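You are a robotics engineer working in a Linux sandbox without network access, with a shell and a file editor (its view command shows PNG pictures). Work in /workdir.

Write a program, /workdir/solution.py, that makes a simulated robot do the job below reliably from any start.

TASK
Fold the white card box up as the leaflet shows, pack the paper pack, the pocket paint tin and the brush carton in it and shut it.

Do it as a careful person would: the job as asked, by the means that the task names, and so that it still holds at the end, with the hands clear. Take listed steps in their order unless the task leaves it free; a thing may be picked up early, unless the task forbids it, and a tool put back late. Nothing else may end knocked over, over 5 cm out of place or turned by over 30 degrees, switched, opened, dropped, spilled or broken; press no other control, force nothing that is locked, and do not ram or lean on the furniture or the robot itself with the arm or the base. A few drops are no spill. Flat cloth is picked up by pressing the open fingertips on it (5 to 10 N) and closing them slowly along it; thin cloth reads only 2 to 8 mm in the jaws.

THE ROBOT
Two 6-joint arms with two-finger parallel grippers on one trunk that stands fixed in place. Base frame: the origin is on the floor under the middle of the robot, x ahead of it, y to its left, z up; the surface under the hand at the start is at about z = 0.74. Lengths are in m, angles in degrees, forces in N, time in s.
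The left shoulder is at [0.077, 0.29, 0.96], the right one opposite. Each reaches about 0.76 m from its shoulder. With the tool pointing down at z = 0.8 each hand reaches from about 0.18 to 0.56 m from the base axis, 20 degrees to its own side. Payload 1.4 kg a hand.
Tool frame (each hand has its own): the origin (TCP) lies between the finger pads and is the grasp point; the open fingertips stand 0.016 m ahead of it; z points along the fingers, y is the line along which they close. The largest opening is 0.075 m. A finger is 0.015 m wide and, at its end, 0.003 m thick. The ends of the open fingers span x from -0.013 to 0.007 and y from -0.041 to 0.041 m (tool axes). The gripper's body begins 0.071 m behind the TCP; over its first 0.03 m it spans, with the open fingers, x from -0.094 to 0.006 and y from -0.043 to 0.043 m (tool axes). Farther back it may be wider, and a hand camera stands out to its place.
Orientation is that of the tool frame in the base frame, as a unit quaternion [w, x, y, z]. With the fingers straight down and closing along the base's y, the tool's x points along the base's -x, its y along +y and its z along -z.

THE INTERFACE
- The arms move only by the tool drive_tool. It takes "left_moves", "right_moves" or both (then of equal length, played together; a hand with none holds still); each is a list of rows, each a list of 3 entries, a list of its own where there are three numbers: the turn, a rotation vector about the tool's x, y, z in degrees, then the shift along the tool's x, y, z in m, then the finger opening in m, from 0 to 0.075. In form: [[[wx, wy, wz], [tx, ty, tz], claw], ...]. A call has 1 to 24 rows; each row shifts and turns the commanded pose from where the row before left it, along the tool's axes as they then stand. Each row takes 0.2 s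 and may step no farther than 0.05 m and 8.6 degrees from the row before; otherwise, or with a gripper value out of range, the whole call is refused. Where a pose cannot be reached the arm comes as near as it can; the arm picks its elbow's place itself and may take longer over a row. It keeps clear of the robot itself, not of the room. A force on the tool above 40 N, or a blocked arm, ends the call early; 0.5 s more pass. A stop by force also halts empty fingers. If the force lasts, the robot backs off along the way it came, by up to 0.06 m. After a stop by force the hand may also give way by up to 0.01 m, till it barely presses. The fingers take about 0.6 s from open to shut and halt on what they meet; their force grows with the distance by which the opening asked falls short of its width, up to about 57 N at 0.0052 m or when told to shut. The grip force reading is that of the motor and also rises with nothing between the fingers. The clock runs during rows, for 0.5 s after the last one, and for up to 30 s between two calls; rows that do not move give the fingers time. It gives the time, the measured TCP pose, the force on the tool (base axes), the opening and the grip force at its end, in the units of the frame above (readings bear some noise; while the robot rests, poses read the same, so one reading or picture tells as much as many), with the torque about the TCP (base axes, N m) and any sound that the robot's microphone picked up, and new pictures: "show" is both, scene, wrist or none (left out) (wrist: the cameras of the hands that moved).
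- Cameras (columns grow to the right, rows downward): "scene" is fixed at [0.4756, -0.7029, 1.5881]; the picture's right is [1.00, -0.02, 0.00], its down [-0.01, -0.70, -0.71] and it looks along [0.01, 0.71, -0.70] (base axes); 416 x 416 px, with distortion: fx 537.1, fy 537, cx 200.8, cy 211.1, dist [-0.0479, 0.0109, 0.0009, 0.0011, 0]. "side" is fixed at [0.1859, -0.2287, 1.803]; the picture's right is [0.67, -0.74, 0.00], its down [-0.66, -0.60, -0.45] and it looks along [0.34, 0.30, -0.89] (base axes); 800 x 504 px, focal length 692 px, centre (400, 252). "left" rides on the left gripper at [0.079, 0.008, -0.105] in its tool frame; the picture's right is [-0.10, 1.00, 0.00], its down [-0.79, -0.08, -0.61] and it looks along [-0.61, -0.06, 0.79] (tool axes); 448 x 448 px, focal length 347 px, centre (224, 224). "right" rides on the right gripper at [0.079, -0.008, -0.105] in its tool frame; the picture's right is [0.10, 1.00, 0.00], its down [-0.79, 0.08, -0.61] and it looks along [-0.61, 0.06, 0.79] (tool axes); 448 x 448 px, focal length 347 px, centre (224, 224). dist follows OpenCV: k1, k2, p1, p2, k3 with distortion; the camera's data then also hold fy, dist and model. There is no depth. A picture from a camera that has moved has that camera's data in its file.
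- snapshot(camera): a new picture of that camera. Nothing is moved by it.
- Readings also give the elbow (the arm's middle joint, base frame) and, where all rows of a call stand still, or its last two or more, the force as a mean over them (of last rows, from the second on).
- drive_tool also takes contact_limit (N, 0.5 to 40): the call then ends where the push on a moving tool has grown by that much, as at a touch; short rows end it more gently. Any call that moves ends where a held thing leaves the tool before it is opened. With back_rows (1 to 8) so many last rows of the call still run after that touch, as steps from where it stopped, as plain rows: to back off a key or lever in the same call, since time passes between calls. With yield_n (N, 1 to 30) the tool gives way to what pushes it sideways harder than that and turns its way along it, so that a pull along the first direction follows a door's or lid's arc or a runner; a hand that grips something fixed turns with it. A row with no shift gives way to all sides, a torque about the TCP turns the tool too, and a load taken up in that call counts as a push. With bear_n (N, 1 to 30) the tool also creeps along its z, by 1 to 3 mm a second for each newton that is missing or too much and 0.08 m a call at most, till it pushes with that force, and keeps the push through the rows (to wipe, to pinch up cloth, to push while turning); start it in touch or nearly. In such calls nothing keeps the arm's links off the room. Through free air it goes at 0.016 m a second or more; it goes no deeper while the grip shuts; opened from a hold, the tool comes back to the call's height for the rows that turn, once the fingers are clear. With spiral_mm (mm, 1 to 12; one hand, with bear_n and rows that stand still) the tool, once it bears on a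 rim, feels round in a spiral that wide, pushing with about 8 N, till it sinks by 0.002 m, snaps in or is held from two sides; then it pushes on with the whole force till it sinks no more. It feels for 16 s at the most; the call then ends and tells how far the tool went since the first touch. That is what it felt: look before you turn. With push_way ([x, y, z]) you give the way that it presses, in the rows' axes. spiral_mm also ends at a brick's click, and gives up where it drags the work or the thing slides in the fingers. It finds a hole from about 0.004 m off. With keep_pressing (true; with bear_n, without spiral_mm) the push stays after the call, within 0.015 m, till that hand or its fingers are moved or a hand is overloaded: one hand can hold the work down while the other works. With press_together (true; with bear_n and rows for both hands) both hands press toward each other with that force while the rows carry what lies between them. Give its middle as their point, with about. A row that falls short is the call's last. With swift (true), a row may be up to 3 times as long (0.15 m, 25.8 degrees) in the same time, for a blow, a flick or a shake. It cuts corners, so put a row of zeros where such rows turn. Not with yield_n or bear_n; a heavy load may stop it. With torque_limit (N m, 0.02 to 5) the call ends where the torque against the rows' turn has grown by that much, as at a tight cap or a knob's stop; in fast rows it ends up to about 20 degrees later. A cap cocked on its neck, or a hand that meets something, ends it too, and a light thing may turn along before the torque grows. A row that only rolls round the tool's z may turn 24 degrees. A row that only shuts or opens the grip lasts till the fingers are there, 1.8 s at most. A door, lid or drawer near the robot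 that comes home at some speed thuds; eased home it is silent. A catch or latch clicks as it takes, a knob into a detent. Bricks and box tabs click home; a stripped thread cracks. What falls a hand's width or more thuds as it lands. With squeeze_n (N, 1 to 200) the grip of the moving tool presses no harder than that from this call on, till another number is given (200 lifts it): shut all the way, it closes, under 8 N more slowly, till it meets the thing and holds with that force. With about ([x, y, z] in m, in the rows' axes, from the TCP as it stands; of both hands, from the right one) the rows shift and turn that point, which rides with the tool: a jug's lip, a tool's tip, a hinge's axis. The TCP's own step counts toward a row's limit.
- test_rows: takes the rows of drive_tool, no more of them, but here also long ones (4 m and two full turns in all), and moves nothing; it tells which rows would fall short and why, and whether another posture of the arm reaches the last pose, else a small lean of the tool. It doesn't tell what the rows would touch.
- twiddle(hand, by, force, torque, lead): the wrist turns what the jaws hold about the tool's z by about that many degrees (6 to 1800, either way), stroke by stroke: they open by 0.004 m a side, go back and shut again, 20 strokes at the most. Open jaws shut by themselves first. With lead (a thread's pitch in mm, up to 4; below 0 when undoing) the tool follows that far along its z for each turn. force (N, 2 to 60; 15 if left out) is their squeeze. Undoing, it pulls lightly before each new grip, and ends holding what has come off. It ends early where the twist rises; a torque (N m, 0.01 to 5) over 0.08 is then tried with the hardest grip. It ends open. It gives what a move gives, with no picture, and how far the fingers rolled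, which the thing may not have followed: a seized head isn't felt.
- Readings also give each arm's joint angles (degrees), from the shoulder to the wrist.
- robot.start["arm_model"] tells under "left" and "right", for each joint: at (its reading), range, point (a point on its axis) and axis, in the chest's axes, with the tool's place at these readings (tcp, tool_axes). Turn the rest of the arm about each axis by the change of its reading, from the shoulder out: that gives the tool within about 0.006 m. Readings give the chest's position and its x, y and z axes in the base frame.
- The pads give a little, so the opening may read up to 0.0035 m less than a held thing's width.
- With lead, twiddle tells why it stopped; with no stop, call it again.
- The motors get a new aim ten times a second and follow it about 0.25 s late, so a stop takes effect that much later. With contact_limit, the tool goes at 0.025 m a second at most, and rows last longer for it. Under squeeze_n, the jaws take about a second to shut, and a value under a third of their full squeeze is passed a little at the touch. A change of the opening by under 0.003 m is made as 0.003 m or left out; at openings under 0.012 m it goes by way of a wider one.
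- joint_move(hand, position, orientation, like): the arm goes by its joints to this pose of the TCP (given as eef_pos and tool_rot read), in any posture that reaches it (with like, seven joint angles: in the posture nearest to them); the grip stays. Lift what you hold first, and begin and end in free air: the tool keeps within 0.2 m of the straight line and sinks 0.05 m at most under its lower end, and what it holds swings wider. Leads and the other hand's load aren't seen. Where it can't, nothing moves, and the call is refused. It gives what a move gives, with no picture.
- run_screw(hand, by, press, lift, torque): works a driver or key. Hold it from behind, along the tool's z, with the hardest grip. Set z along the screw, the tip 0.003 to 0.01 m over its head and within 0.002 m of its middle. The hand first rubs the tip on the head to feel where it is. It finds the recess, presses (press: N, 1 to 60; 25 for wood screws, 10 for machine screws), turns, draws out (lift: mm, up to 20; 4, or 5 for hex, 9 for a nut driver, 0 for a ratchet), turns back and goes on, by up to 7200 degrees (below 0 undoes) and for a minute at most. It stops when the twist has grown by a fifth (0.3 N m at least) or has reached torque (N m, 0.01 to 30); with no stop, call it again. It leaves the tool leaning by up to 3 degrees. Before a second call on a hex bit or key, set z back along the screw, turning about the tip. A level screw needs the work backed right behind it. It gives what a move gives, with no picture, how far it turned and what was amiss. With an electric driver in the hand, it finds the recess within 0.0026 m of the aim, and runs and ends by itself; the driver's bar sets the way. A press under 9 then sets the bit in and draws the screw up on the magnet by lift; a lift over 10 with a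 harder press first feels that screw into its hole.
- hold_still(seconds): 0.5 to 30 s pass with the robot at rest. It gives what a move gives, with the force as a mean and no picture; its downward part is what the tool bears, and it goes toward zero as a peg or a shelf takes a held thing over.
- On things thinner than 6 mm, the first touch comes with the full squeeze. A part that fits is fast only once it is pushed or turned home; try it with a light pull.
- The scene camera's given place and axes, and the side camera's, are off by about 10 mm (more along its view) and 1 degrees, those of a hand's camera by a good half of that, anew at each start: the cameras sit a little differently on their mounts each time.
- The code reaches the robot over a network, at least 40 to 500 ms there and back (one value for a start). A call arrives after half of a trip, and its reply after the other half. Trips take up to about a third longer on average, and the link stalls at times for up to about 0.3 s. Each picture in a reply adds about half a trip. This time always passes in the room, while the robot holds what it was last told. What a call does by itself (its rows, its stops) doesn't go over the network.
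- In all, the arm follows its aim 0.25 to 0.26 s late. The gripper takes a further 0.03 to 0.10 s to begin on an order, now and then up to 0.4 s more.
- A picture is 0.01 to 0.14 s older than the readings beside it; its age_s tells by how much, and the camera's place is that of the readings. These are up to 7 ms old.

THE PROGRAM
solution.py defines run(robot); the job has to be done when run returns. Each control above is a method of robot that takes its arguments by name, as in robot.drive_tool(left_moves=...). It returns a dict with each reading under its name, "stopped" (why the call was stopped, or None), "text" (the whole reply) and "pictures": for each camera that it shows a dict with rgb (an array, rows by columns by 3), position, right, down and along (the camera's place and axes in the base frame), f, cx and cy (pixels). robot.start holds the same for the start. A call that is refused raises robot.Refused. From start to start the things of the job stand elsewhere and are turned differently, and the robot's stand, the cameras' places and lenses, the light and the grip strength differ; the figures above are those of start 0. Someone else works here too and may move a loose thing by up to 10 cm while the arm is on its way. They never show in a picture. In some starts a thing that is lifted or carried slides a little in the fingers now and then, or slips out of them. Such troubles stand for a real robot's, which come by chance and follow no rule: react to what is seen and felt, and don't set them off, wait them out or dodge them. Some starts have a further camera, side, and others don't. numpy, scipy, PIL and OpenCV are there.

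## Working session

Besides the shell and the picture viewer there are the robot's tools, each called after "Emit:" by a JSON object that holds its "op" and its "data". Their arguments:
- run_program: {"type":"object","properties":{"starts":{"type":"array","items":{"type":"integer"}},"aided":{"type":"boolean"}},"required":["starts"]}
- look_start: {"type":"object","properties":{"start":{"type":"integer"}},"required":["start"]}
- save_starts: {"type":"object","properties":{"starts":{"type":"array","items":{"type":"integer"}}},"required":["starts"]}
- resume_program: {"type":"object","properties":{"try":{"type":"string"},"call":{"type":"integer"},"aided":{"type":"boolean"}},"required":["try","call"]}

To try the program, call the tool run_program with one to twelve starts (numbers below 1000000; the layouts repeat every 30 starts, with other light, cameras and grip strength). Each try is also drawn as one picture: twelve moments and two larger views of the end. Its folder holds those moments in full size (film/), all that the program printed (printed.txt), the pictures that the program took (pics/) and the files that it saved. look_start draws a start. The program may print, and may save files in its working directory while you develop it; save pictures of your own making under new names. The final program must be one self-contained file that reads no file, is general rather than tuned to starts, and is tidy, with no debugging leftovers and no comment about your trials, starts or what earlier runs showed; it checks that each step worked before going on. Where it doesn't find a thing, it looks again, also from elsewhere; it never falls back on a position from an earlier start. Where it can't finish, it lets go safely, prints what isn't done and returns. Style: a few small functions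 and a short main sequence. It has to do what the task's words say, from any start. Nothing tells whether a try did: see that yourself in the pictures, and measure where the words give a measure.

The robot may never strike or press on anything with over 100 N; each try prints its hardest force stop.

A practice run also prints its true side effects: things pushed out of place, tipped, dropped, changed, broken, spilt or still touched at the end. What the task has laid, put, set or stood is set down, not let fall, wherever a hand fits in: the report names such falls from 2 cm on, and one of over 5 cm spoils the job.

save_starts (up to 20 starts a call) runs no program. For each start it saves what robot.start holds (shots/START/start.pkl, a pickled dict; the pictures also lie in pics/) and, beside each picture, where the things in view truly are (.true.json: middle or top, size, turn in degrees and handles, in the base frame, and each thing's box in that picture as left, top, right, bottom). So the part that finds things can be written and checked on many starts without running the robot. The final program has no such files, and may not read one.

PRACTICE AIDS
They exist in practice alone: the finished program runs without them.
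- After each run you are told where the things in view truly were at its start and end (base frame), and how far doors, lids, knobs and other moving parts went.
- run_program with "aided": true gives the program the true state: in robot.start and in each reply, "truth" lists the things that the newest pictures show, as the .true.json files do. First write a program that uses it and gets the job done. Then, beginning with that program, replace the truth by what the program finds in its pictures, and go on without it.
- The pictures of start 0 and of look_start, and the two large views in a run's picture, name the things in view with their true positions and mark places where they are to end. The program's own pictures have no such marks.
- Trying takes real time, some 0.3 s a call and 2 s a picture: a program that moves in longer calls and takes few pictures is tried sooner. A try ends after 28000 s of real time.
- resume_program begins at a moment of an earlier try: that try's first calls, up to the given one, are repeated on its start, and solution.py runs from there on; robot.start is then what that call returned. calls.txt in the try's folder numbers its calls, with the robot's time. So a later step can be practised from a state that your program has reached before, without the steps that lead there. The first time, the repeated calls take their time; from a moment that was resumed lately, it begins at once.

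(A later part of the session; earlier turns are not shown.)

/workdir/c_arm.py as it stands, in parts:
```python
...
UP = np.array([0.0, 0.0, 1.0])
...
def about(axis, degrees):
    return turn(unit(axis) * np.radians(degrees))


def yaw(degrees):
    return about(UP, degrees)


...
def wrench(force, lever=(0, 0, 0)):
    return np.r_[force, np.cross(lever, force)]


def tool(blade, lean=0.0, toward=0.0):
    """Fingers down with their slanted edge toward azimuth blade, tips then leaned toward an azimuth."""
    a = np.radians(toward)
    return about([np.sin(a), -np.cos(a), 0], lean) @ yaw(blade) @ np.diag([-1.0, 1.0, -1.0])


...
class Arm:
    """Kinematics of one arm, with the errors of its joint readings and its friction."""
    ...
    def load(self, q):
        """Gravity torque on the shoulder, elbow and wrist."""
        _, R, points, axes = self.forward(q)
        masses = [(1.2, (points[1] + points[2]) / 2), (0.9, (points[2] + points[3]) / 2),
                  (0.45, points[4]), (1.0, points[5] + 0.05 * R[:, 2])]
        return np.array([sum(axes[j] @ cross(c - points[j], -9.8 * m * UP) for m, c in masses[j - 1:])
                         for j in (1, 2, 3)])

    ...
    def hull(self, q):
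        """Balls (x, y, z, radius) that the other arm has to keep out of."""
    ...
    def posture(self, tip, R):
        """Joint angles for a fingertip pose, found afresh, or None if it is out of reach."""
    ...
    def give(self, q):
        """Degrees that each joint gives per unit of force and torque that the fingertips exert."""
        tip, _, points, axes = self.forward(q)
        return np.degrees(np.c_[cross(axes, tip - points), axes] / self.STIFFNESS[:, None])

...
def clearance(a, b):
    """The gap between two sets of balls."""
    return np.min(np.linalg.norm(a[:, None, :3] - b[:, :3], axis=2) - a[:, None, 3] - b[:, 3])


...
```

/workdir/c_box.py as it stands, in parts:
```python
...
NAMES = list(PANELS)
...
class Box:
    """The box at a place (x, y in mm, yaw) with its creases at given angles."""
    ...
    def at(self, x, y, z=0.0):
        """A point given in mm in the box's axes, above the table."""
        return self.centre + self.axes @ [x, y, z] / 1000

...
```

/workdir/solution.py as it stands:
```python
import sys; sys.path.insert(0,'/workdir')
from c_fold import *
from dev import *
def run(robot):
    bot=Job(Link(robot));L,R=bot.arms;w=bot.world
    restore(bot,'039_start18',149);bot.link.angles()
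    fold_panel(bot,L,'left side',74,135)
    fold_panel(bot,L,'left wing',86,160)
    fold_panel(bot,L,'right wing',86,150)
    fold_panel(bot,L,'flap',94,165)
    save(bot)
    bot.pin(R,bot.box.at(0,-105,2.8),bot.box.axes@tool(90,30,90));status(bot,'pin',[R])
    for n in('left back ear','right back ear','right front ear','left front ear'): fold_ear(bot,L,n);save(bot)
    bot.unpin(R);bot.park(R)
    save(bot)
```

```bash
cd /workdir; cat > t_plan.py <<'E'
from c_box import *
import pickle,itertools
st=pickle.load(open('shots/18/start.pkl','rb'))
L,R=Arm(st,'left'),Arm(st,'right')
def az(v): return np.degrees(np.arctan2(v[1],v[0]))
for place in((360,200,0),(420,200,0),(380,270,0),(420,270,0)):
    box=Box(place,np.zeros(len(NAMES)));print(place)
    for across in(-1,1):
        along=-1
        def pose(angle,flip,height=22,tilt=0):
            way=yaw(across*along*angle)@box.axes[:,1]*along
            return box.at(86.5*across,73.2*along,height)+0.035*way,tool(az(way)+flip)
        for flip in(0,180):
            Q=[L.posture(*pose(a,flip,h)) for a in np.linspace(0,135,7) for h in(22,75)]
            if any(q is None for q in Q): print('  ear',across,flip,'unreachable',[int(q is not None) for q in Q]);continue
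            H=np.concatenate([L.hull(q) for q in Q]);res=[]
            for X,lean,tw,bl in itertools.product((-45*across,0),(25,35,45),(60,90,120),(90,0)):
                q=R.posture(box.at(X,-160,3),box.axes@tool(bl,lean,tw)) if (bl==90) else None
                if q is not None: res.append((round(1000*min(clearance(H,R.hull(q)),clearance(H,R.hull(q+R.give(q)@wrench(-20*UP))))),X,lean,tw))
            print('  ear',across,flip,sorted(res)[::-1][:4])
    for tilt in(0,15,25,35):
        up=box.axes@tool(0,tilt,0)
        print('  roll tilt',tilt,[int(R.posture(box.at(0,y,z),about(box.axes[:,0],l)@up) is not None) for y,z,l in((-110,25,40),(-60,55,40),(-60,45,25),(-65,25,15),(-70,20,8),(-70,20,0),(-70,80,10))])
E
python3 t_plan.py
```

```text
(360, 200, 0)
  ear -1 0 [(35, 45, 45, 120), (16, 45, 45, 90), (12, 0, 45, 120), (10, 45, 35, 120)]
  ear -1 180 unreachable [0, 0, 0, 0, 0, 0, 0, 0, 0, 0, 0, 0, 1, 1]
  ear 1 0 unreachable [1, 1, 1, 1, 1, 1, 0, 0, 0, 0, 0, 0, 0, 0]
  ear 1 180 [(29, -45, 45, 60), (9, -45, 35, 60), (-3, -45, 45, 90), (-9, 0, 45, 60)]
  roll tilt 0 [1, 1, 1, 1, 1, 0, 1]
  roll tilt 15 [1, 1, 1, 1, 1, 1, 1]
  roll tilt 25 [1, 1, 1, 1, 1, 1, 1]
  roll tilt 35 [1, 1, 1, 1, 1, 1, 1]
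(420, 200, 0)
  ear -1 0 [(17, 45, 45, 90), (11, 0, 45, 120), (-6, 0, 45, 90), (-8, 45, 35, 90)]
  ear -1 180 unreachable [0, 0, 0, 0, 0, 0, 0, 0, 0, 0, 0, 0, 1, 1]
  ear 1 0 unreachable [1, 1, 1, 1, 1, 1, 0, 0, 0, 0, 0, 0, 0, 0]
  ear 1 180 [(29, -45, 45, 60), (9, -45, 35, 60), (-3, -45, 45, 90), (-9, 0, 45, 60)]
  roll tilt 0 [1, 1, 1, 0, 0, 0, 0]
  roll tilt 15 [1, 1, 1, 1, 1, 0, 1]
  roll tilt 25 [1, 1, 1, 1, 1, 1, 1]
  roll tilt 35 [1, 1, 1, 1, 1, 1, 1]
(380, 270, 0)
  ear -1 0 [(18, 45, 45, 90), (12, 0, 45, 120), (-6, 45, 35, 90), (-10, 0, 45, 90)]
  ear -1 180 unreachable [1, 1, 0, 0, 0, 0, 0, 0, 0, 0, 0, 0, 1, 1]
  ear 1 0 unreachable [1, 1, 1, 1, 1, 1, 0, 0, 0, 0, 0, 0, 0, 0]
  ear 1 180 [(29, -45, 45, 60), (9, -45, 35, 60), (-3, -45, 45, 90), (-9, 0, 45, 60)]
  roll tilt 0 [1, 1, 0, 0, 0, 0, 0]
  roll tilt 15 [1, 1, 1, 1, 0, 0, 0]
  roll tilt 25 [1, 1, 1, 1, 1, 0, 1]
  roll tilt 35 [1, 1, 1, 1, 1, 0, 1]
(420, 270, 0)
  ear -1 0 [(19, 45, 45, 90), (-4, 45, 35, 90), (-8, 0, 45, 90), (-29, 45, 25, 90)]
  ear -1 180 unreachable [1, 1, 0, 0, 0, 0, 0, 0, 0, 0, 0, 0, 1, 1]
  ear 1 0 unreachable [1, 1, 1, 1, 1, 1, 0, 0, 0, 0, 0, 0, 0, 0]
  ear 1 180 [(29, -45, 45, 60), (9, -45, 35, 60), (-3, -45, 45, 90), (-9, 0, 45, 60)]
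  roll tilt 0 [1, 1, 0, 0, 0, 0, 0]
  roll tilt 15 [1, 1, 1, 0, 0, 0, 0]
  roll tilt 25 [1, 1, 1, 1, 0, 0, 0]
  roll tilt 35 [1, 1, 1, 1, 1, 0, 1]
```

```bash
cd /workdir && ls && wc -l c_*.py dev.py solution.py && cat c_arm.py
```

```text
__pycache__
apex.py
armfit.py
c_arm.py
c_box.py
c_fold.py
c_job.py
c_see.py
dev.py
fits.pkl
flat.py
lay.pkl
lib.py
mont.py
pics
refine.py
runs
shots
solution.py
start0
t2.py
t_find.py
t_fric.py
t_guard.py
t_lay.py
t_plan.py
t_reach.py
t_scan.py
t_top.py
v
  291 c_arm.py
  133 c_box.py
  248 c_fold.py
   90 c_job.py
  291 c_see.py
  117 dev.py
   15 solution.py
 1185 total
import re

import cv2
import numpy as np
from scipy.ndimage import map_coordinates
from scipy.spatial.transform import Rotation

TABLE = 0.74
OPEN = 0.075
TIP = np.array([0.002, 0.0, 0.016])      # middle of the fingertips in the tool frame
UP = np.array([0.0, 0.0, 1.0])
FREE = np.zeros(6)                       # force and torque of a hand that pushes on nothing


class Failed(Exception):
    """A step could not be completed."""


# ---------------------------------------------------------------- geometry

def unit(v):
    v = np.asarray(v, float)
    return v / np.linalg.norm(v)


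def turn(rotvec):
    return cv2.Rodrigues(np.asarray(rotvec, float))[0]


def rotvec(R):
    return Rotation.from_matrix(R).as_rotvec()


def about(axis, degrees):
    return turn(unit(axis) * np.radians(degrees))


def yaw(degrees):
    return about(UP, degrees)


def squared(R):
    u, _, vt = np.linalg.svd(np.asarray(R, float))
    return u @ vt


def wrap(degrees):
    return (degrees + 180.0) % 360.0 - 180.0


def cross(a, b):
    return a[..., [1, 2, 0]] * b[..., [2, 0, 1]] - a[..., [2, 0, 1]] * b[..., [1, 2, 0]]


def wrench(force, lever=(0, 0, 0)):
    return np.r_[force, np.cross(lever, force)]


def tool(blade, lean=0.0, toward=0.0):
    """Fingers down with their slanted edge toward azimuth blade, tips then leaned toward an azimuth."""
    a = np.radians(toward)
    return about([np.sin(a), -np.cos(a), 0], lean) @ yaw(blade) @ np.diag([-1.0, 1.0, -1.0])


# ---------------------------------------------------------------- arms

class Arm:
    """Kinematics of one arm, with the errors of its joint readings and its friction."""

    JOINTS = [0, 1, 3, 4, 5, 6]
    LAG = np.array([0.33, 0.45, 0.8, 0.55, 0.65, 0.58])       # deg by which a moving joint trails
    DRAG = 0.085                                              # more of that at the shoulder, per N m
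    STIFFNESS = np.array([80, 80, 80, 10, 10, 10.0])          # N m per rad
    # joint zeros and their drift with posture (deg), sag (deg per N m), camera turn (deg) and shift (mm)
    SPREAD = np.array([1.2, 1.5, 1.5, 2.0, 2.0, 1.5, 0.12, 0.12, 0.15, 0.25, 0.25, 0.25,
                       0.12, 0.2, 0.5, 0.6, 0.6, 0.6, 4.5, 4.5, 4.5])

    def __init__(self, start, name):
        model, chest = start["arm_model"][name], np.array(start["chest position"])
        self.name = name
        self.zero = np.array(model["at"])[self.JOINTS]
        self.low, self.high = np.array(model["range"])[self.JOINTS].T
        self.low[2] = 22.0                   # a stretched elbow moves in jerks
        self.points = np.array(model["point"])[self.JOINTS] + chest
        self.axes = np.array([unit(model["axis"][j]) for j in self.JOINTS])
        self.home = squared(np.array(model["tool_axes"]).T)
        self.home_tip = np.array(model["tcp"]) + chest + self.home @ TIP
        self.error = np.zeros(len(self.SPREAD))
        self.q = self.zero.copy()
        self.read(start)
        self.command = self.forward(self.q)[:2]
        self.aim = self.q.copy()
        self.heading = np.zeros(6)
        self.opening = min(self.width, OPEN)
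        self.push = FREE

    def forward(self, q):
        R, t, points, axes = np.eye(3), np.zeros(3), [], []
        for point, axis, angle in zip(self.points, self.axes, np.radians(q - self.zero)):
            points.append(R @ point + t)
            axes.append(R @ axis)
            step = turn(axis * angle)
            t, R = R @ (point - step @ point) + t, R @ step
        return R @ self.home_tip + t, R @ self.home, np.array(points), np.array(axes)

    def inverse(self, tip, R, q):
        """Joint angles for a fingertip pose, and by how much they miss it."""
        for _ in range(50):
            p, S, points, axes = self.forward(q)
            miss = np.r_[tip - p, 0.2 * rotvec(R @ S.T)]
            if np.abs(miss).max() < 2e-5:
                break
            J = np.r_[cross(axes, p - points).T, 0.2 * axes.T]
            step = np.degrees(np.linalg.solve(J.T @ J + 2e-5 * np.eye(6), J.T @ miss))
            moved = np.clip(q + step * min(1.0, 25 / np.abs(step).max()), self.low, self.high)
            if np.abs(moved - q).max() < 1e-3:
                break
            q = moved
        return q, np.linalg.norm(miss)

    def load(self, q):
        """Gravity torque on the shoulder, elbow and wrist."""
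        _, R, points, axes = self.forward(q)
        masses = [(1.2, (points[1] + points[2]) / 2), (0.9, (points[2] + points[3]) / 2),
                  (0.45, points[4]), (1.0, points[5] + 0.05 * R[:, 2])]
        return np.array([sum(axes[j] @ cross(c - points[j], -9.8 * m * UP) for m, c in masses[j - 1:])
                         for j in (1, 2, 3)])

    def bend(self, load, error=None):
        """True minus read joint angles."""
        error = self.error if error is None else error
        return error[:6] + error[6:12] + np.r_[0, error[12:15] * load, 0, 0]

    def true_pose(self, q):
        return self.forward(q + self.bend(self.load(q)))[:2]

    def limbs(self):
        """Balls (x, y, z, radius) that cover the arm."""
        tip, R, points, _ = self.forward(self.q + self.bend(self.load(self.q)))
        hand = [tip + R @ p for p in ([0, 0, -0.13], [0.08, 0, -0.12], [-0.065, 0, -0.1], [0, 0, -0.015])]
        rods = [(points[1], points[2], 0.05), (points[2], points[3], 0.05), (points[3], points[4], 0.055),
                (points[4], hand[0], 0.05), (hand[0], hand[1], 0.035), (hand[0], hand[2], 0.05),
                (hand[2], hand[3], 0.012 + self.width / 2)]
        return np.array([[*p, radius] for a, b, radius in rods for p in np.linspace(a, b, 6)])

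    def hull(self, q):
        """Balls (x, y, z, radius) that the other arm has to keep out of."""
        tip, R, points, axes = self.forward(q)
        body, wrist = tip + R @ [-0.046, 0, -0.12], tip + R @ [-0.046, 0, -0.182]
        shoulder, elbow, cuff = (points[j] + axes[j] * ((wrist - points[j]) @ axes[j]) for j in (1, 2, 3))
        rods = [(tip, tip + R @ [-0.03, 0, -0.08], 0.02), (body, wrist, 0.047), (wrist, cuff, 0.045),
                (wrist - 0.04 * axes[4], wrist + 0.04 * axes[4], 0.045), (cuff, elbow, 0.047), (elbow, shoulder, 0.045),
                (body, tip + R @ [0.095, 0, -0.115], 0.02)]
        return np.array([[*p, radius] for a, b, radius in rods for p in np.linspace(a, b, 7)])

    def solve(self, tip, R, near):
        q, miss = self.inverse(tip, R, near + self.error[:6])
        return q - self.bend(self.load(q)), miss

    def posture(self, tip, R):
        """Joint angles for a fingertip pose, found afresh, or None if it is out of reach."""
        out = tip - 0.2 * R[:, 2] - self.points[0]
        seed = np.array([np.degrees(np.arctan2(out[1], out[0])) * self.axes[0, 2], 45, 90, 45, 90, 0.0])
        S = self.forward(seed)[1]
        seed[5] = np.clip(np.degrees(rotvec(S.T @ R) @ S.T @ self.forward(seed)[3][5]), -110, 110)
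        q, miss = self.solve(tip, R, seed)
        return q if miss < 0.0005 and np.all((q > self.low + 2) & (q < self.high - 2)) else None

    def read(self, reply):
        angles = np.array(reply[self.name + "_joint angles"])[self.JOINTS]
        R = self.forward(angles)[1]
        self.q = self.inverse(np.array(reply[self.name + "_eef_pos"]) + R @ TIP, R, angles)[0]
        self.width = reply[self.name + "_grip_width"]
        self.grip = reply[self.name + "_grip_force"]

    @property
    def pose(self):
        return self.true_pose(self.q)

    @property
    def goal(self):
        return self.true_pose(self.aim)

    def track(self, waypoints, step, swing):
        """Joint angles, openings and pushes along straight lines through (tip, orientation, opening, push)."""
        (p, R), opening, push, q, out = self.goal, self.opening, self.push, self.aim, []
        for waypoint in waypoints:
            p1, R1, opening, push1 = (old if new is None else new for old, new in
                                      zip((p, R, opening, push), (*waypoint, None, None, None)))
            twist = rotvec(R.T @ R1)
            degrees = np.degrees(np.linalg.norm(twist)) + np.linalg.norm(self.give(q) @ (push1 - push))
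            count = max(1, int(np.ceil(max(np.linalg.norm(p1 - p) / step, degrees / swing) - 1e-3)))
            for share in np.arange(1, count + 1) / count:
                q, miss = self.solve(p + (p1 - p) * share, R @ turn(twist * share), q)
                if miss > 0.004:
                    print('    unreachable', self.name, np.round(q), round(miss, 4))
                out.append((q, opening, push + (push1 - push) * share))
            p, R, push = p1, R1, np.array(push1, float)
        return out

    def give(self, q):
        """Degrees that each joint gives per unit of force and torque that the fingertips exert."""
        tip, _, points, axes = self.forward(q)
        return np.degrees(np.c_[cross(axes, tip - points), axes] / self.STIFFNESS[:, None])

    def row(self, q, opening, push):
        """The next row toward joint angles q; each joint is led by its friction lag and by what it gives."""
        self.heading = np.where(np.abs(q - self.aim) > 0.04, np.sign(q - self.aim), self.heading)
        lag = self.LAG + [0, self.DRAG * abs(self.load(q)[0]), 0, 0, 0, 0]
        self.sent = np.clip(q + lag * self.heading + self.give(q) @ push, self.low + 0.3, self.high - 0.3)
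        p1, R1 = self.forward(self.sent)[:2]
        p, R = self.command
        twist, shift = np.degrees(rotvec(R.T @ R1)), R.T @ (p1 - R1 @ TIP - p + R @ TIP)
        twist *= min(1.0, 8.5 / (np.linalg.norm(twist) + 1e-9))
        shift *= min(1.0, 0.049 / (np.linalg.norm(shift) + 1e-9))
        R1 = R @ turn(np.radians(twist))
        self.command = (p - R @ TIP + R @ shift + R1 @ TIP, R1)
        self.aim, self.opening, self.push = q, float(np.clip(opening, 0.0, OPEN)), push
        return [twist.tolist(), shift.tolist(), self.opening]


def clearance(a, b):
    """The gap between two sets of balls."""
    return np.min(np.linalg.norm(a[:, None, :3] - b[:, :3], axis=2) - a[:, None, 3] - b[:, 3])


def eased(q0, track):
    """The track with its last rows slowed down, so that the arm does not overshoot."""
    q1 = track[-1][0]
    q0 = track[-2][0] if len(track) > 1 else q0
    size = np.abs(q1 - q0).max()
    shares = [0.6, 0.9] if size > 2.0 else [0.75] if size > 0.8 else []
    return track[:-1] + [(q0 + share * (q1 - q0), *track[-1][1:]) for share in shares] + track[-1:]


class Robot:
    """Both arms, moved by the true poses of their fingertips."""

    def __init__(self, link):
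        self.link = link
        self.left, self.right = Arm(link.start, "left"), Arm(link.start, "right")
        self.arms = (self.left, self.right)
        self.reply = link.start

    def take(self, reply):
        self.reply = reply
        for arm in self.arms:
            arm.read(reply)

    def play(self, tracks, **options):
        """Send the tracks; False if the robot stopped or held an arm back."""
        count = max(map(len, tracks.values()))
        for first in range(0, count, 24):
            rows = {arm.name + "_moves": [arm.row(*track[min(k, len(track) - 1)])
                                          for k in range(first, min(first + 24, count))]
                    for arm, track in tracks.items()}
            self.take(self.link.drive_tool(**rows, **options))
            if self.reply["stopped"] or "out of reach" in self.reply["text"]:
                for arm in tracks:
                    arm.command, arm.aim = arm.forward(arm.q)[:2], arm.q
                    arm.heading, arm.push = np.zeros(6), FREE
                return False
        return True

    def follow(self, paths, step=0.03, swing=6.0, **options):
        return self.play({arm: eased(arm.aim, arm.track(path, step, swing)) for arm, path in paths.items()}, **options)

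    def move(self, arm, tip=None, R=None, opening=None, push=None, **options):
        return self.follow({arm: [(tip, R, opening, push)]}, **options)

    def retreat(self, arm, path):
        """Follow a path out of contact, going on with its last pose if the robot stops."""
        for _ in range(4):
            if self.follow({arm: path}, squeeze_n=200):
                return
            path = [(arm.goal[0] + 0.015 * UP, None, path[0][2]), path[-1]]
        raise Failed(f"the {arm.name} hand does not come free")

    def swing(self, arm, q, opening=None):
        """Go straight through the joint angles, in free air."""
        path = np.linspace(arm.aim, q, 12)
        poses = [arm.forward(step)[:2] for step in path]
        count = 1 + int(11 * max(max(np.linalg.norm(b[0] - a[0]) / 0.04, np.linalg.norm(rotvec(a[1].T @ b[1])) / 0.125)
                                 for a, b in zip(poses, poses[1:])))
        opening = arm.opening if opening is None else opening
        steps = np.linspace(arm.aim, q, count + 1)[1:]
        if not self.play({arm: eased(arm.aim, [(step, opening, FREE) for step in steps])}):
            return False
        miss = np.clip(arm.pose[0] - arm.goal[0], -0.004, 0.004)
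        arm.command = arm.command[0] + 0.25 * miss, arm.command[1]
        return True
```

```bash
cd /workdir && cat c_box.py c_see.py
```

```text
from c_arm import *

# ---------------------------------------------------------------- the box

CARD = 0.0028


def mirrored(corners):
    return [(-x, y) for x, y in corners[::-1]]


def whole(half):
    return half + mirrored(half)


def pair(name, parent, pivot, axis, corners):
    """A panel on the right of the blank and its twin on the left."""
    twin = parent.replace("right", "left")
    return {"right " + name: (parent, pivot, axis, corners),
            "left " + name: (twin, (-pivot[0], pivot[1]), (axis[0], -axis[1]), mirrored(corners))}


# Panels of the flat blank in mm, x across and y toward the lid: parent, point and axis of the crease, corners.
PANELS = {
    "base": (None, (0, 0), (1, 0), whole([(86.5, -76.5), (86.5, 76.5)])),
    **pair("side", "base", (86.5, 0), (0, -1), [(86.5, -73.2), (136.2, -73.2), (136.2, 73.2), (86.5, 73.2)]),
    **pair("front ear", "right side", (112, -73.2), (-1, 0),
           [(89.5, -132.1), (124.1, -132.1), (134.3, -112), (134.3, -73.2), (89.5, -73.2)]),
    **pair("back ear", "right side", (112, 73.2), (1, 0),
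           [(89.3, 73.2), (134.2, 73.2), (134.2, 111.4), (124.1, 131.4), (89.3, 131.4)]),
    "front": ("base", (0, -76.5), (-1, 0), whole([(87.5, -126.6), (87.3, -76.5)])),
    "top": ("front", (0, -126.6), (-1, 0), whole([(83.4, -133.5), (83.4, -126.6)])),
    "inner": ("top", (0, -133.5), (-1, 0),
              whole([(31, -180.2), (32, -183.2), (62, -183.2), (63, -180.2), (80.6, -180.2), (83.3, -133.5)])),
    "back": ("base", (0, 76.5), (1, 0), whole([(86.2, 76.5), (86.2, 126.5)])),
    "lid": ("back", (0, 126.5), (1, 0), whole([(82.1, 126.5), (82.1, 269.6)])),
    **pair("wing", "lid", (82.1, 198), (0, -1), [(82.1, 132.7), (90.5, 136.2), (99.2, 141.8), (108.7, 153.2),
                                                  (116.6, 166.6), (123, 180.1), (122.7, 246.9), (82.1, 263.1)]),
    "flap": ("lid", (0, 269.6), (1, 0), whole([(76.3, 269.6), (64.3, 311)])),
}
SLOT = [(29, -71.2), (29, -66.9), (65, -66.9), (65, -71.2)]
NAMES = list(PANELS)


class Blank:
    """The shape of the blank: a map of its panels and points along their edges."""

    SCALE, MARGIN = 2000, 0.33

    def __init__(self):
        size = int(2 * self.MARGIN * self.SCALE)
        self.map = np.full((size, size), -1, np.int16)
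        outlines = [(k, PANELS[name][3]) for k, name in enumerate(NAMES)] + [(0, SLOT), (0, mirrored(SLOT))]
        for n, (k, corners) in enumerate(outlines):
            cv2.fillPoly(self.map, [self.cell(np.array(corners) / 1000)], k if n < len(NAMES) else -1)
        points, normals, owners = [], [], []
        for k, corners in outlines:
            for a, b in zip(np.array(corners), np.roll(corners, -1, axis=0)):
                length = np.linalg.norm(b - a)
                count = int(length / 4.2)
                for along in 1.5 + (np.arange(count) + 0.5) / max(count, 1) * (length - 3):
                    points.append([*(a + (b - a) * along / length) / 1000, 0])
                    normals.append([(b - a)[1] / length, (a - b)[0] / length, 0])
                    owners.append(k)
        self.points, self.normals, self.owners = np.array(points), np.array(normals), np.array(owners)
        beyond = self.panel_at(self.points + 0.0012 * self.normals)
        self.crease = np.where(beyond < 0, -1, np.maximum(beyond, self.owners))
        self.carries = np.eye(len(NAMES), dtype=bool)
        for k, name in enumerate(NAMES[1:], 1):
            self.carries[:, k] |= self.carries[:, NAMES.index(PANELS[name][0])]

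    def cell(self, points):
        return np.clip(np.rint((points[..., :2] + self.MARGIN) * self.SCALE), 0, len(self.map) - 1).astype(np.int32)

    def panel_at(self, points):
        cells = self.cell(points)
        return self.map[cells[..., 1], cells[..., 0]]


BLANK = Blank()


class Box:
    """The box at a place (x, y in mm, yaw) with its creases at given angles."""

    def __init__(self, place, angles):
        self.centre, self.axes = np.array([place[0] / 1000, place[1] / 1000, TABLE]), yaw(place[2])
        self.yaw, self.angles = place[2], np.array(angles, float)
        turns, shifts = [self.axes], [self.centre + CARD / 2 * UP]
        pivots, hinges = [self.centre], [UP]
        for name, angle in zip(NAMES[1:], self.angles[1:]):
            parent, pivot, axis, _ = PANELS[name]
            R, t = turns[NAMES.index(parent)], shifts[NAMES.index(parent)]
            pivots.append(R @ [pivot[0] / 1000, pivot[1] / 1000, 0] + t)
            hinges.append(R @ [*axis, 0])
            turns.append(R @ about([*axis, 0], angle))
            shifts.append(pivots[-1] - turns[-1] @ [pivot[0] / 1000, pivot[1] / 1000, 0])
        self.turns, self.shifts, self.pivots, self.hinges = map(np.array, (turns, shifts, pivots, hinges))

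    def __getitem__(self, name):
        return self.angles[NAMES.index(name)]

    def at(self, x, y, z=0.0):
        """A point given in mm in the box's axes, above the table."""
        return self.centre + self.axes @ [x, y, z] / 1000

    def first_hit(self, origin, rays):
        """The panel that each ray meets first, or -1."""
        local = np.einsum("kji,nj->kni", self.turns, rays)
        start = np.einsum("kji,kj->ki", self.turns, origin - self.shifts)[:, None]
        reach = -start[..., 2] / np.where(np.abs(local[..., 2]) < 1e-9, 1e-9, local[..., 2])
        met = BLANK.panel_at(start + reach[..., None] * local) == np.arange(len(NAMES))[:, None]
        reach = np.where(met & (reach > 0), reach, np.inf)
        return np.where(np.isfinite(reach.min(0)), reach.argmin(0), -1)

    def edges(self, camera, unsure=()):
        """Edge points that a camera sees: place, direction, panel, and whether no card lies behind them."""
        use = (BLANK.crease < 0) | (self.angles[BLANK.crease] > 30)
        use &= ~BLANK.carries[[NAMES.index(name) for name in unsure]].any(0)[BLANK.owners]
        owners = BLANK.owners[use]
        R = self.turns[owners]
        middle = np.einsum("nij,nj->ni", R, BLANK.points[use]) + self.shifts[owners]
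        outward = np.einsum("nij,nj->ni", R, BLANK.normals[use])
        rays = middle - camera.position
        facing = np.sum(R[:, :, 2] * rays, axis=1) / np.linalg.norm(rays, axis=1)
        points = middle - np.sign(facing)[:, None] * R[:, :, 2] * CARD / 2
        along = cross(R[:, :, 2], outward) * -np.sign(facing)[:, None]
        seen = (np.abs(facing) > 0.08) & camera.sees(points)
        seen[seen] = self.first_hit(camera.position, (rays - 0.002 * outward)[seen]) == owners[seen]
        aside = cross(along[seen], -rays[seen])
        aside *= 0.0015 / np.linalg.norm(aside, axis=1, keepdims=True)
        free = self.first_hit(camera.position, rays[seen] + aside) < 0
        return points[seen], along[seen], owners[seen], free
from c_box import *

# ---------------------------------------------------------------- pictures

APEX = np.array([[0.004, -0.0392, 0.0], [0.004, 0.0392, 0.0]])    # corners of the open fingers, from TIP


class Picture:
    """One picture with its camera; the camera's pose follows the calibration."""

    def __init__(self, name, data, robot):
        self.name, self.rgb = name, np.asarray(data["rgb"])
        self.focal = np.array([data["f"], data.get("fy", data["f"])])
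        self.middle = np.array([data["cx"], data["cy"]]) - 0.5
        self.dist = np.zeros(5) if data.get("dist") is None else np.array(data["dist"], float)
        self.given = squared([data["right"], data["down"], data["along"]]), np.array(data["position"], float)
        self.axes, self.position = self.given
        self.arm = getattr(robot, name, None)
        self.limbs = np.concatenate([arm.limbs() for arm in robot.arms if arm is not self.arm])
        logs = np.log(cv2.GaussianBlur(self.rgb.astype(np.float32), (0, 0), 0.6) + 12)
        self.white = logs.mean(2) - 1.5 * np.maximum(0, cv2.blur(logs[..., 1] - logs[..., 0], (2, 2)))
        self.hidden = np.zeros(self.white.shape, bool)
        if self.arm:
            self.q, self.load = self.arm.q, self.arm.load(self.arm.q)
            tip, R = self.arm.forward(self.q)[:2]
            self.given = self.given[0] @ R, R.T @ (self.given[1] - tip)
            self.hidden = self.gripper()

    def gripper(self):
        """Pixels that the hand's own dark gripper covers."""
        value = cv2.blur(self.rgb.max(2), (3, 3))
        dark = (value < np.median(value[400:]) + 32).astype(np.uint8)
        dark[:135], dark[385:] = 0, 1
        _, labels = cv2.connectedComponents(cv2.morphologyEx(dark, cv2.MORPH_OPEN, np.ones((3, 3))))
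        return cv2.dilate((labels == labels[-1, 0]).astype(np.uint8), np.ones((13, 13))) > 0

    def mount(self, error):
        """The camera's axes and place with their errors (a turn in degrees and a shift in mm, in its own axes)."""
        axes, position = self.given
        return turn(np.radians(error[:3])).T @ axes, position + axes.T @ error[3:] / 1000

    def calibrate(self, error):
        """Set the camera's pose; gives its turn and shift per unit of each error."""
        axes, position = self.mount(error[-6:])
        spins, shifts = np.zeros((0, 3)), np.zeros((0, 3))
        if self.arm:
            tip, R, points, joints = self.arm.forward(self.q + self.arm.bend(self.load, error))
            axes, position = axes @ R.T, tip + R @ position
            rates = np.radians(np.r_[np.eye(6), np.eye(6), np.eye(6)[1:4] * self.load[:, None]])
            spins, shifts = rates @ joints, rates @ cross(joints, position - points)
        self.axes, self.position = axes, position
        return np.r_[spins, np.radians(axes), np.zeros((3, 3))], np.r_[shifts, np.zeros((3, 3)), axes / 1000]

    def project(self, points):
        local = (points - self.position) @ self.axes.T
        flat = np.clip(local[..., :2] / np.maximum(local[..., 2:], 0.01), -2, 2)
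        (k1, k2, p1, p2, k3), x, y = self.dist, flat[..., 0], flat[..., 1]
        r2 = x * x + y * y
        flat = flat * (1 + r2 * (k1 + r2 * (k2 + r2 * k3)))[..., None] + np.stack(
            [2 * p1 * x * y + p2 * (r2 + 2 * x * x), p1 * (r2 + 2 * y * y) + 2 * p2 * x * y], axis=-1)
        return flat * self.focal + self.middle

    def slopes(self, points):
        """Pixels per metre that the points move."""
        return np.stack([self.project(points + 1e-4 * e) - self.project(points - 1e-4 * e)
                         for e in np.eye(3)], axis=-1) / 2e-4

    def sees(self, points):
        """Which points lie in the picture and behind no arm."""
        pixels = np.rint(self.project(points)).astype(int)
        rays = points - self.position
        depth = np.linalg.norm(rays, axis=1)
        seen = np.all((pixels > 3) & (pixels < np.array(self.white.shape[::-1]) - 4), axis=1)
        seen &= rays @ self.axes[2] > 0.6 * depth
        seen[seen] = ~self.hidden[pixels[seen, 1], pixels[seen, 0]]
        balls = self.limbs[:, :3] - self.position
        along = (rays / depth[:, None]) @ balls.T
        blocked = (np.sum(balls ** 2, axis=1) - along ** 2 < self.limbs[:, 3] ** 2) & (along > 0)
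        return seen & ~np.any(blocked & (along < depth[:, None] + 0.02), axis=1)

    def gradient(self, blur):
        """Directions of the picture's edges, of unit length where they are distinct."""
        smooth = cv2.GaussianBlur(self.white, (0, 0), blur)
        slope = np.dstack([cv2.Sobel(smooth, -1, 1, 0), cv2.Sobel(smooth, -1, 0, 1)]) / 8
        size = np.linalg.norm(slope, axis=2, keepdims=True)
        return slope / np.maximum(size, 0.1 / blur) * ~self.hidden[..., None]

    def normals(self, points, along):
        """Pixels of edge points, and the edges' outward normals there."""
        pixels = self.project(points)
        tangent = self.project(points + 1e-4 * along) - pixels
        return pixels, tangent[:, ::-1] * [-1, 1] / np.linalg.norm(tangent, axis=1, keepdims=True)

    def nearest_edges(self, pixels, normals, free, reach):
        """How far along its normal each point has an edge, and whether it has one."""
        steps = np.arange(-reach - 1.5, reach + 1.6, 0.5)
        values = 0
        for side in (-1.2, 0, 1.2):
            spots = (pixels + side * normals[:, ::-1] * [1, -1])[:, None] + steps[:, None] * normals[:, None]
            values = values + map_coordinates(self.white, [spots[..., 1], spots[..., 0]], order=1, mode="nearest") / 3
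        values = np.exp(values)
        drop = (values[:, :-4] - values[:, 4:]) / values.max(1, keepdims=True)
        drop, steps = np.where(free[:, None], drop, np.abs(drop)), steps[2:-2]
        peaks = (drop[:, 1:-1] >= drop[:, :-2]) & (drop[:, 1:-1] > drop[:, 2:])
        best = np.argmax(peaks * np.minimum(drop[:, 1:-1], 0.3 + 0.1 * drop[:, 1:-1])
                         * np.exp(-0.5 * (steps[1:-1] / reach) ** 2), axis=1)
        rows = np.arange(len(best))
        a, b, c = drop[rows, best], drop[rows, best + 1], drop[rows, best + 2]
        offsets = steps[best + 1] + 0.25 * (a - c) / np.minimum(a - 2 * b + c, -1e-9)
        return offsets, peaks[rows, best] & (b > 0.05)


def lookup(image, pixels):
    size = np.array(image.shape[1::-1])
    cells = np.clip(np.rint(pixels).astype(int), 0, size - 1)
    return image[cells[..., 1], cells[..., 0]] * np.all((pixels >= 0) & (pixels < size), axis=-1)[..., None]


def fingertips(pictures):
    """Pixels of the two open fingertips, from pictures with changing backgrounds."""
    value = np.max([cv2.blur(picture.rgb.max(2), (2, 2), anchor=(0, 0)) for picture in pictures], axis=0).astype(float)
    tips = []
    for first in (80, 260):
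        window = value[135:265, first:first + 115]
        dark = np.percentile(window[-20:], 5)
        level = dark + 0.45 * (np.percentile(window[:70], 30) - dark)
        _, labels = cv2.connectedComponents((window < level).astype(np.uint8))
        rows, columns = np.nonzero(labels == np.bincount(labels[-1], labels[-1] > 0).argmax())
        tips.append([first + 0.5 + columns[rows < rows.min() + 4].mean(), 135 + np.sort(rows)[2]])
    return np.array(tips)


# ---------------------------------------------------------------- estimation

class World:
    """Kalman filter over the errors of arms and cameras, the place of the box and its crease angles."""

    PARTS = {"left": slice(0, 21), "right": slice(21, 42), "scene": slice(42, 48), "side": slice(48, 54)}
    PLACE, ANGLES = slice(54, 57), slice(57, 57 + len(NAMES))

    def __init__(self, robot):
        self.robot = robot
        fixed = [0.8, 0.8, 0.8, 8, 8, 15]
        spread = np.r_[Arm.SPREAD, Arm.SPREAD, fixed, fixed, 30, 30, 5, np.full(len(NAMES), 0.01)]
        self.state, self.cover = np.zeros(len(spread)), np.diag(spread ** 2)
        self.publish(self.state)

    def publish(self, state):
        self.state = state
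        self.box = Box(state[self.PLACE], state[self.ANGLES])
        for arm in self.robot.arms:
            arm.error = state[self.PARTS[arm.name]]

    def reset(self, indices, values, spread):
        """Forget what is known about some numbers of the state."""
        indices, state = np.arange(len(self.state))[indices], self.state.copy()
        self.cover[indices, :] = self.cover[:, indices] = 0
        self.cover[indices, indices], state[indices] = np.square(spread), values
        self.publish(state)

    def loosen(self, distance, degrees):
        """The box may have slid."""
        self.cover[self.PLACE, self.PLACE] += np.diag(np.square([distance, distance, degrees]))

    def expect(self, name, angle, spread=4.0):
        self.reset([self.ANGLES.start + NAMES.index(name)], angle, spread)

    def linearise(self, picture, state, unsure=()):
        """Visible edge points of the box in a picture, and how their pixels change with the state."""
        box, part = Box(state[self.PLACE], state[self.ANGLES]), self.PARTS[picture.name]
        spins, shifts = picture.calibrate(state[part])
        points, along, owners, free = box.edges(picture, unsure)
        motion = np.zeros((len(points), len(state), 3))
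        motion[:, part] = -shifts - cross(spins[None], (points - picture.position)[:, None])
        motion[:, self.ANGLES] = np.radians(cross(box.hinges[None], points[:, None] - box.pivots))
        motion[:, self.ANGLES] *= BLANK.carries.T[owners][..., None]
        motion[:, self.PLACE] = np.eye(3) / 1000
        motion[:, self.PLACE.stop - 1] = motion[:, self.ANGLES.start]
        depth = np.linalg.norm(points - picture.position, axis=1)
        noise = np.hypot(1.8, 0.0012 * picture.focal[0] / depth) * np.where(free, 1.0, 1.5)
        return (*picture.normals(points, along), free, noise, picture.slopes(points) @ motion.transpose(0, 2, 1))

    def search(self, picture, unsure):
        """The state that fits best on a coarse grid over the three least certain directions."""
        pixels, normals, free, _, J = (part[::2] for part in self.linearise(picture, self.state, unsure))
        root = np.linalg.cholesky(self.cover)
        _, sizes, ways = np.linalg.svd(J.reshape(-1, len(root)) @ root / np.sqrt(len(pixels)), full_matrices=False)
        if sizes[0] < 2:
            return self.state
        pitch = max(2.0, np.prod(sizes[:3]) ** (1 / 3) / 3.5)
        grid = np.stack(np.meshgrid(*[np.arange(-int(3 * size / pitch), int(3 * size / pitch) + 1) * pitch / size
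                                      for size in sizes[:3]]), axis=-1).reshape(-1, 3)
        grid = grid[np.sum(grid ** 2, axis=1) < 10]
        moves = root @ ways[:3].T
        match = -np.sum(lookup(picture.gradient(0.7 * pitch), pixels + np.einsum("nik,gk->gni", J @ moves, grid))
                        * normals, axis=-1)
        score = np.where(free, match * np.abs(match), 0.4 * match ** 2).sum(1) - 0.5 * np.sum(grid ** 2, axis=1)
        return self.state + moves @ grid[np.argmax(score)]

    def observe(self, picture, unsure=()):
        """Fit the box's edges to a picture; gives the share of its outline that was found."""
        if picture.arm:
            first = self.PARTS[picture.name].start
            self.reset(slice(first + 6, first + 12), 0.0, Arm.SPREAD[6:12])
        if len(self.linearise(picture, self.state, unsure)[0]) < 25:
            return 0.0
        state, known = self.search(picture, unsure), np.linalg.inv(self.cover)
        for reach in (12, 8, 6, 4, 3, 2.5):
            reach *= 1.0 if picture.arm else 0.6
            pixels, normals, free, noise, J = self.linearise(picture, state, unsure)
            offsets, found = picture.nearest_edges(pixels, normals, free, reach)
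            J, step = np.einsum("ni,nik->nk", normals, J), np.zeros(len(state))
            for _ in range(4):
                misses = np.where(found, offsets, 99) - J @ step
                weights = found / (noise * (1 + (misses / (0.3 * reach + 0.3)) ** 2)) ** 2
                total = known + J.T @ (J * weights[:, None])
                step = np.linalg.solve(total, J.T @ (weights * offsets * found) + known @ (self.state - state))
            state = state + step
        share = np.sum(free & (np.abs(misses) < 1.5)) / max(np.sum(free), 15)
        surprise = (state - self.state) @ known @ (state - self.state)
        self.last = share, surprise, len(free)
        if share > 0.5 and surprise < 80:
            self.cover = np.linalg.inv(total)
            self.cover = (self.cover + self.cover.T) / 2
            self.publish(state)
            return share
        return 0.0

    def match(self, pictures, choices):
        """How well the pictures agree with each choice of crease angles."""
        scores = np.zeros(len(choices))
        for picture in pictures:
            picture.calibrate(self.state[self.PARTS[picture.name]])
            gradient = picture.gradient(2.2 if picture.arm else 1.2)
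            for k, choice in enumerate(choices):
                box = Box(self.state[self.PLACE], [choice.get(name, self.box[name]) for name in NAMES])
                points, along, _, free = box.edges(picture)
                if len(points):
                    pixels, normals = picture.normals(points, along)
                    fit = -np.sum(lookup(gradient, pixels) * normals, axis=1)
                    scores[k] += np.where(free, np.maximum(fit, 0) ** 2 - 0.4, 0.6 * (fit ** 2 - 0.12)).sum()
        return scores

    def scan(self, pictures, name):
        """Find the angle of a crease, trusting the pictures more than what was expected."""
        index, angles = self.ANGLES.start + NAMES.index(name), np.arange(0, 126, 3)
        surprise = (angles - self.state[index]) ** 2 / (self.cover[index, index] + 1)
        scores = self.match(pictures, [{name: angle} for angle in angles]) - 4 * np.log1p(surprise / 4)
        self.expect(name, angles[np.argmax(scores)], 3.0)

    def observe_fingertips(self, pictures):
        """Tie a hand's camera to its fingertips."""
        picture, seen = pictures[0], fingertips(pictures)
        last = self.PARTS[picture.name].stop

        def pixels(error):
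            picture.axes, picture.position = picture.mount(error)
            return picture.project(APEX).ravel()

        error = self.state[last - 6:last]
        H = np.zeros((4, len(self.state)))
        H[:, last - 6:last] = np.array([(pixels(error + 0.01 * e) - pixels(error)) / 0.01 for e in np.eye(6)]).T
        gain = self.cover @ H.T @ np.linalg.inv(H @ self.cover @ H.T + 0.5 * np.eye(4))
        self.cover = self.cover - gain @ H @ self.cover
        self.publish(self.state + gain @ (seen.ravel() - pixels(error)))

    def find_blank(self, pictures):
        """Look for the flat blank all over the table."""
        cell, half = 0.004, 82
        grid = np.stack(np.meshgrid(np.arange(-0.1, 1.0, cell), np.arange(-0.55, 0.8, cell), [TABLE + CARD],
                                    indexing="ij"), axis=-1)[:, :, 0]
        slopes = []
        for picture in pictures:
            picture.calibrate(self.state[self.PARTS[picture.name]])
            view = cv2.remap(picture.white, picture.project(grid).astype(np.float32), None, cv2.INTER_LINEAR)
            view = cv2.GaussianBlur(view, (0, 0), 1.3)
            slope = np.dstack([cv2.Sobel(view, -1, 0, 1), cv2.Sobel(view, -1, 1, 0)]) / 8
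            slope /= np.maximum(np.linalg.norm(slope, axis=2, keepdims=True), 0.06)
            slopes.append(slope * picture.sees(grid.reshape(-1, 3)).reshape(grid.shape[:2])[..., None])
        outer = BLANK.panel_at(BLANK.points + 0.006 * BLANK.normals) < 0
        best = (-np.inf,)
        for angle in range(-180, 180, 3):
            cells = np.rint(BLANK.points[outer] @ yaw(angle)[:2].T / cell).astype(int) + half
            pattern = np.zeros((2 * half + 1, 2 * half + 1, 2), np.float32)
            np.add.at(pattern, tuple(cells.T), -BLANK.normals[outer] @ yaw(angle)[:2].T)
            scores = [cv2.matchTemplate(slope, pattern, cv2.TM_CCORR) for slope in slopes]
            score = sum(0.2 * s + 0.8 * cv2.dilate(s, np.ones((7, 7))) for s in scores)
            i, j = np.unravel_index(score.argmax(), score.shape)
            best = max(best, (score[i, j], *1000 * grid[i + half, j + half, :2], angle))
        self.reset(self.PLACE, best[1:], [20, 20, 3])
        return sum(self.observe(picture) for picture in pictures) > 0
```

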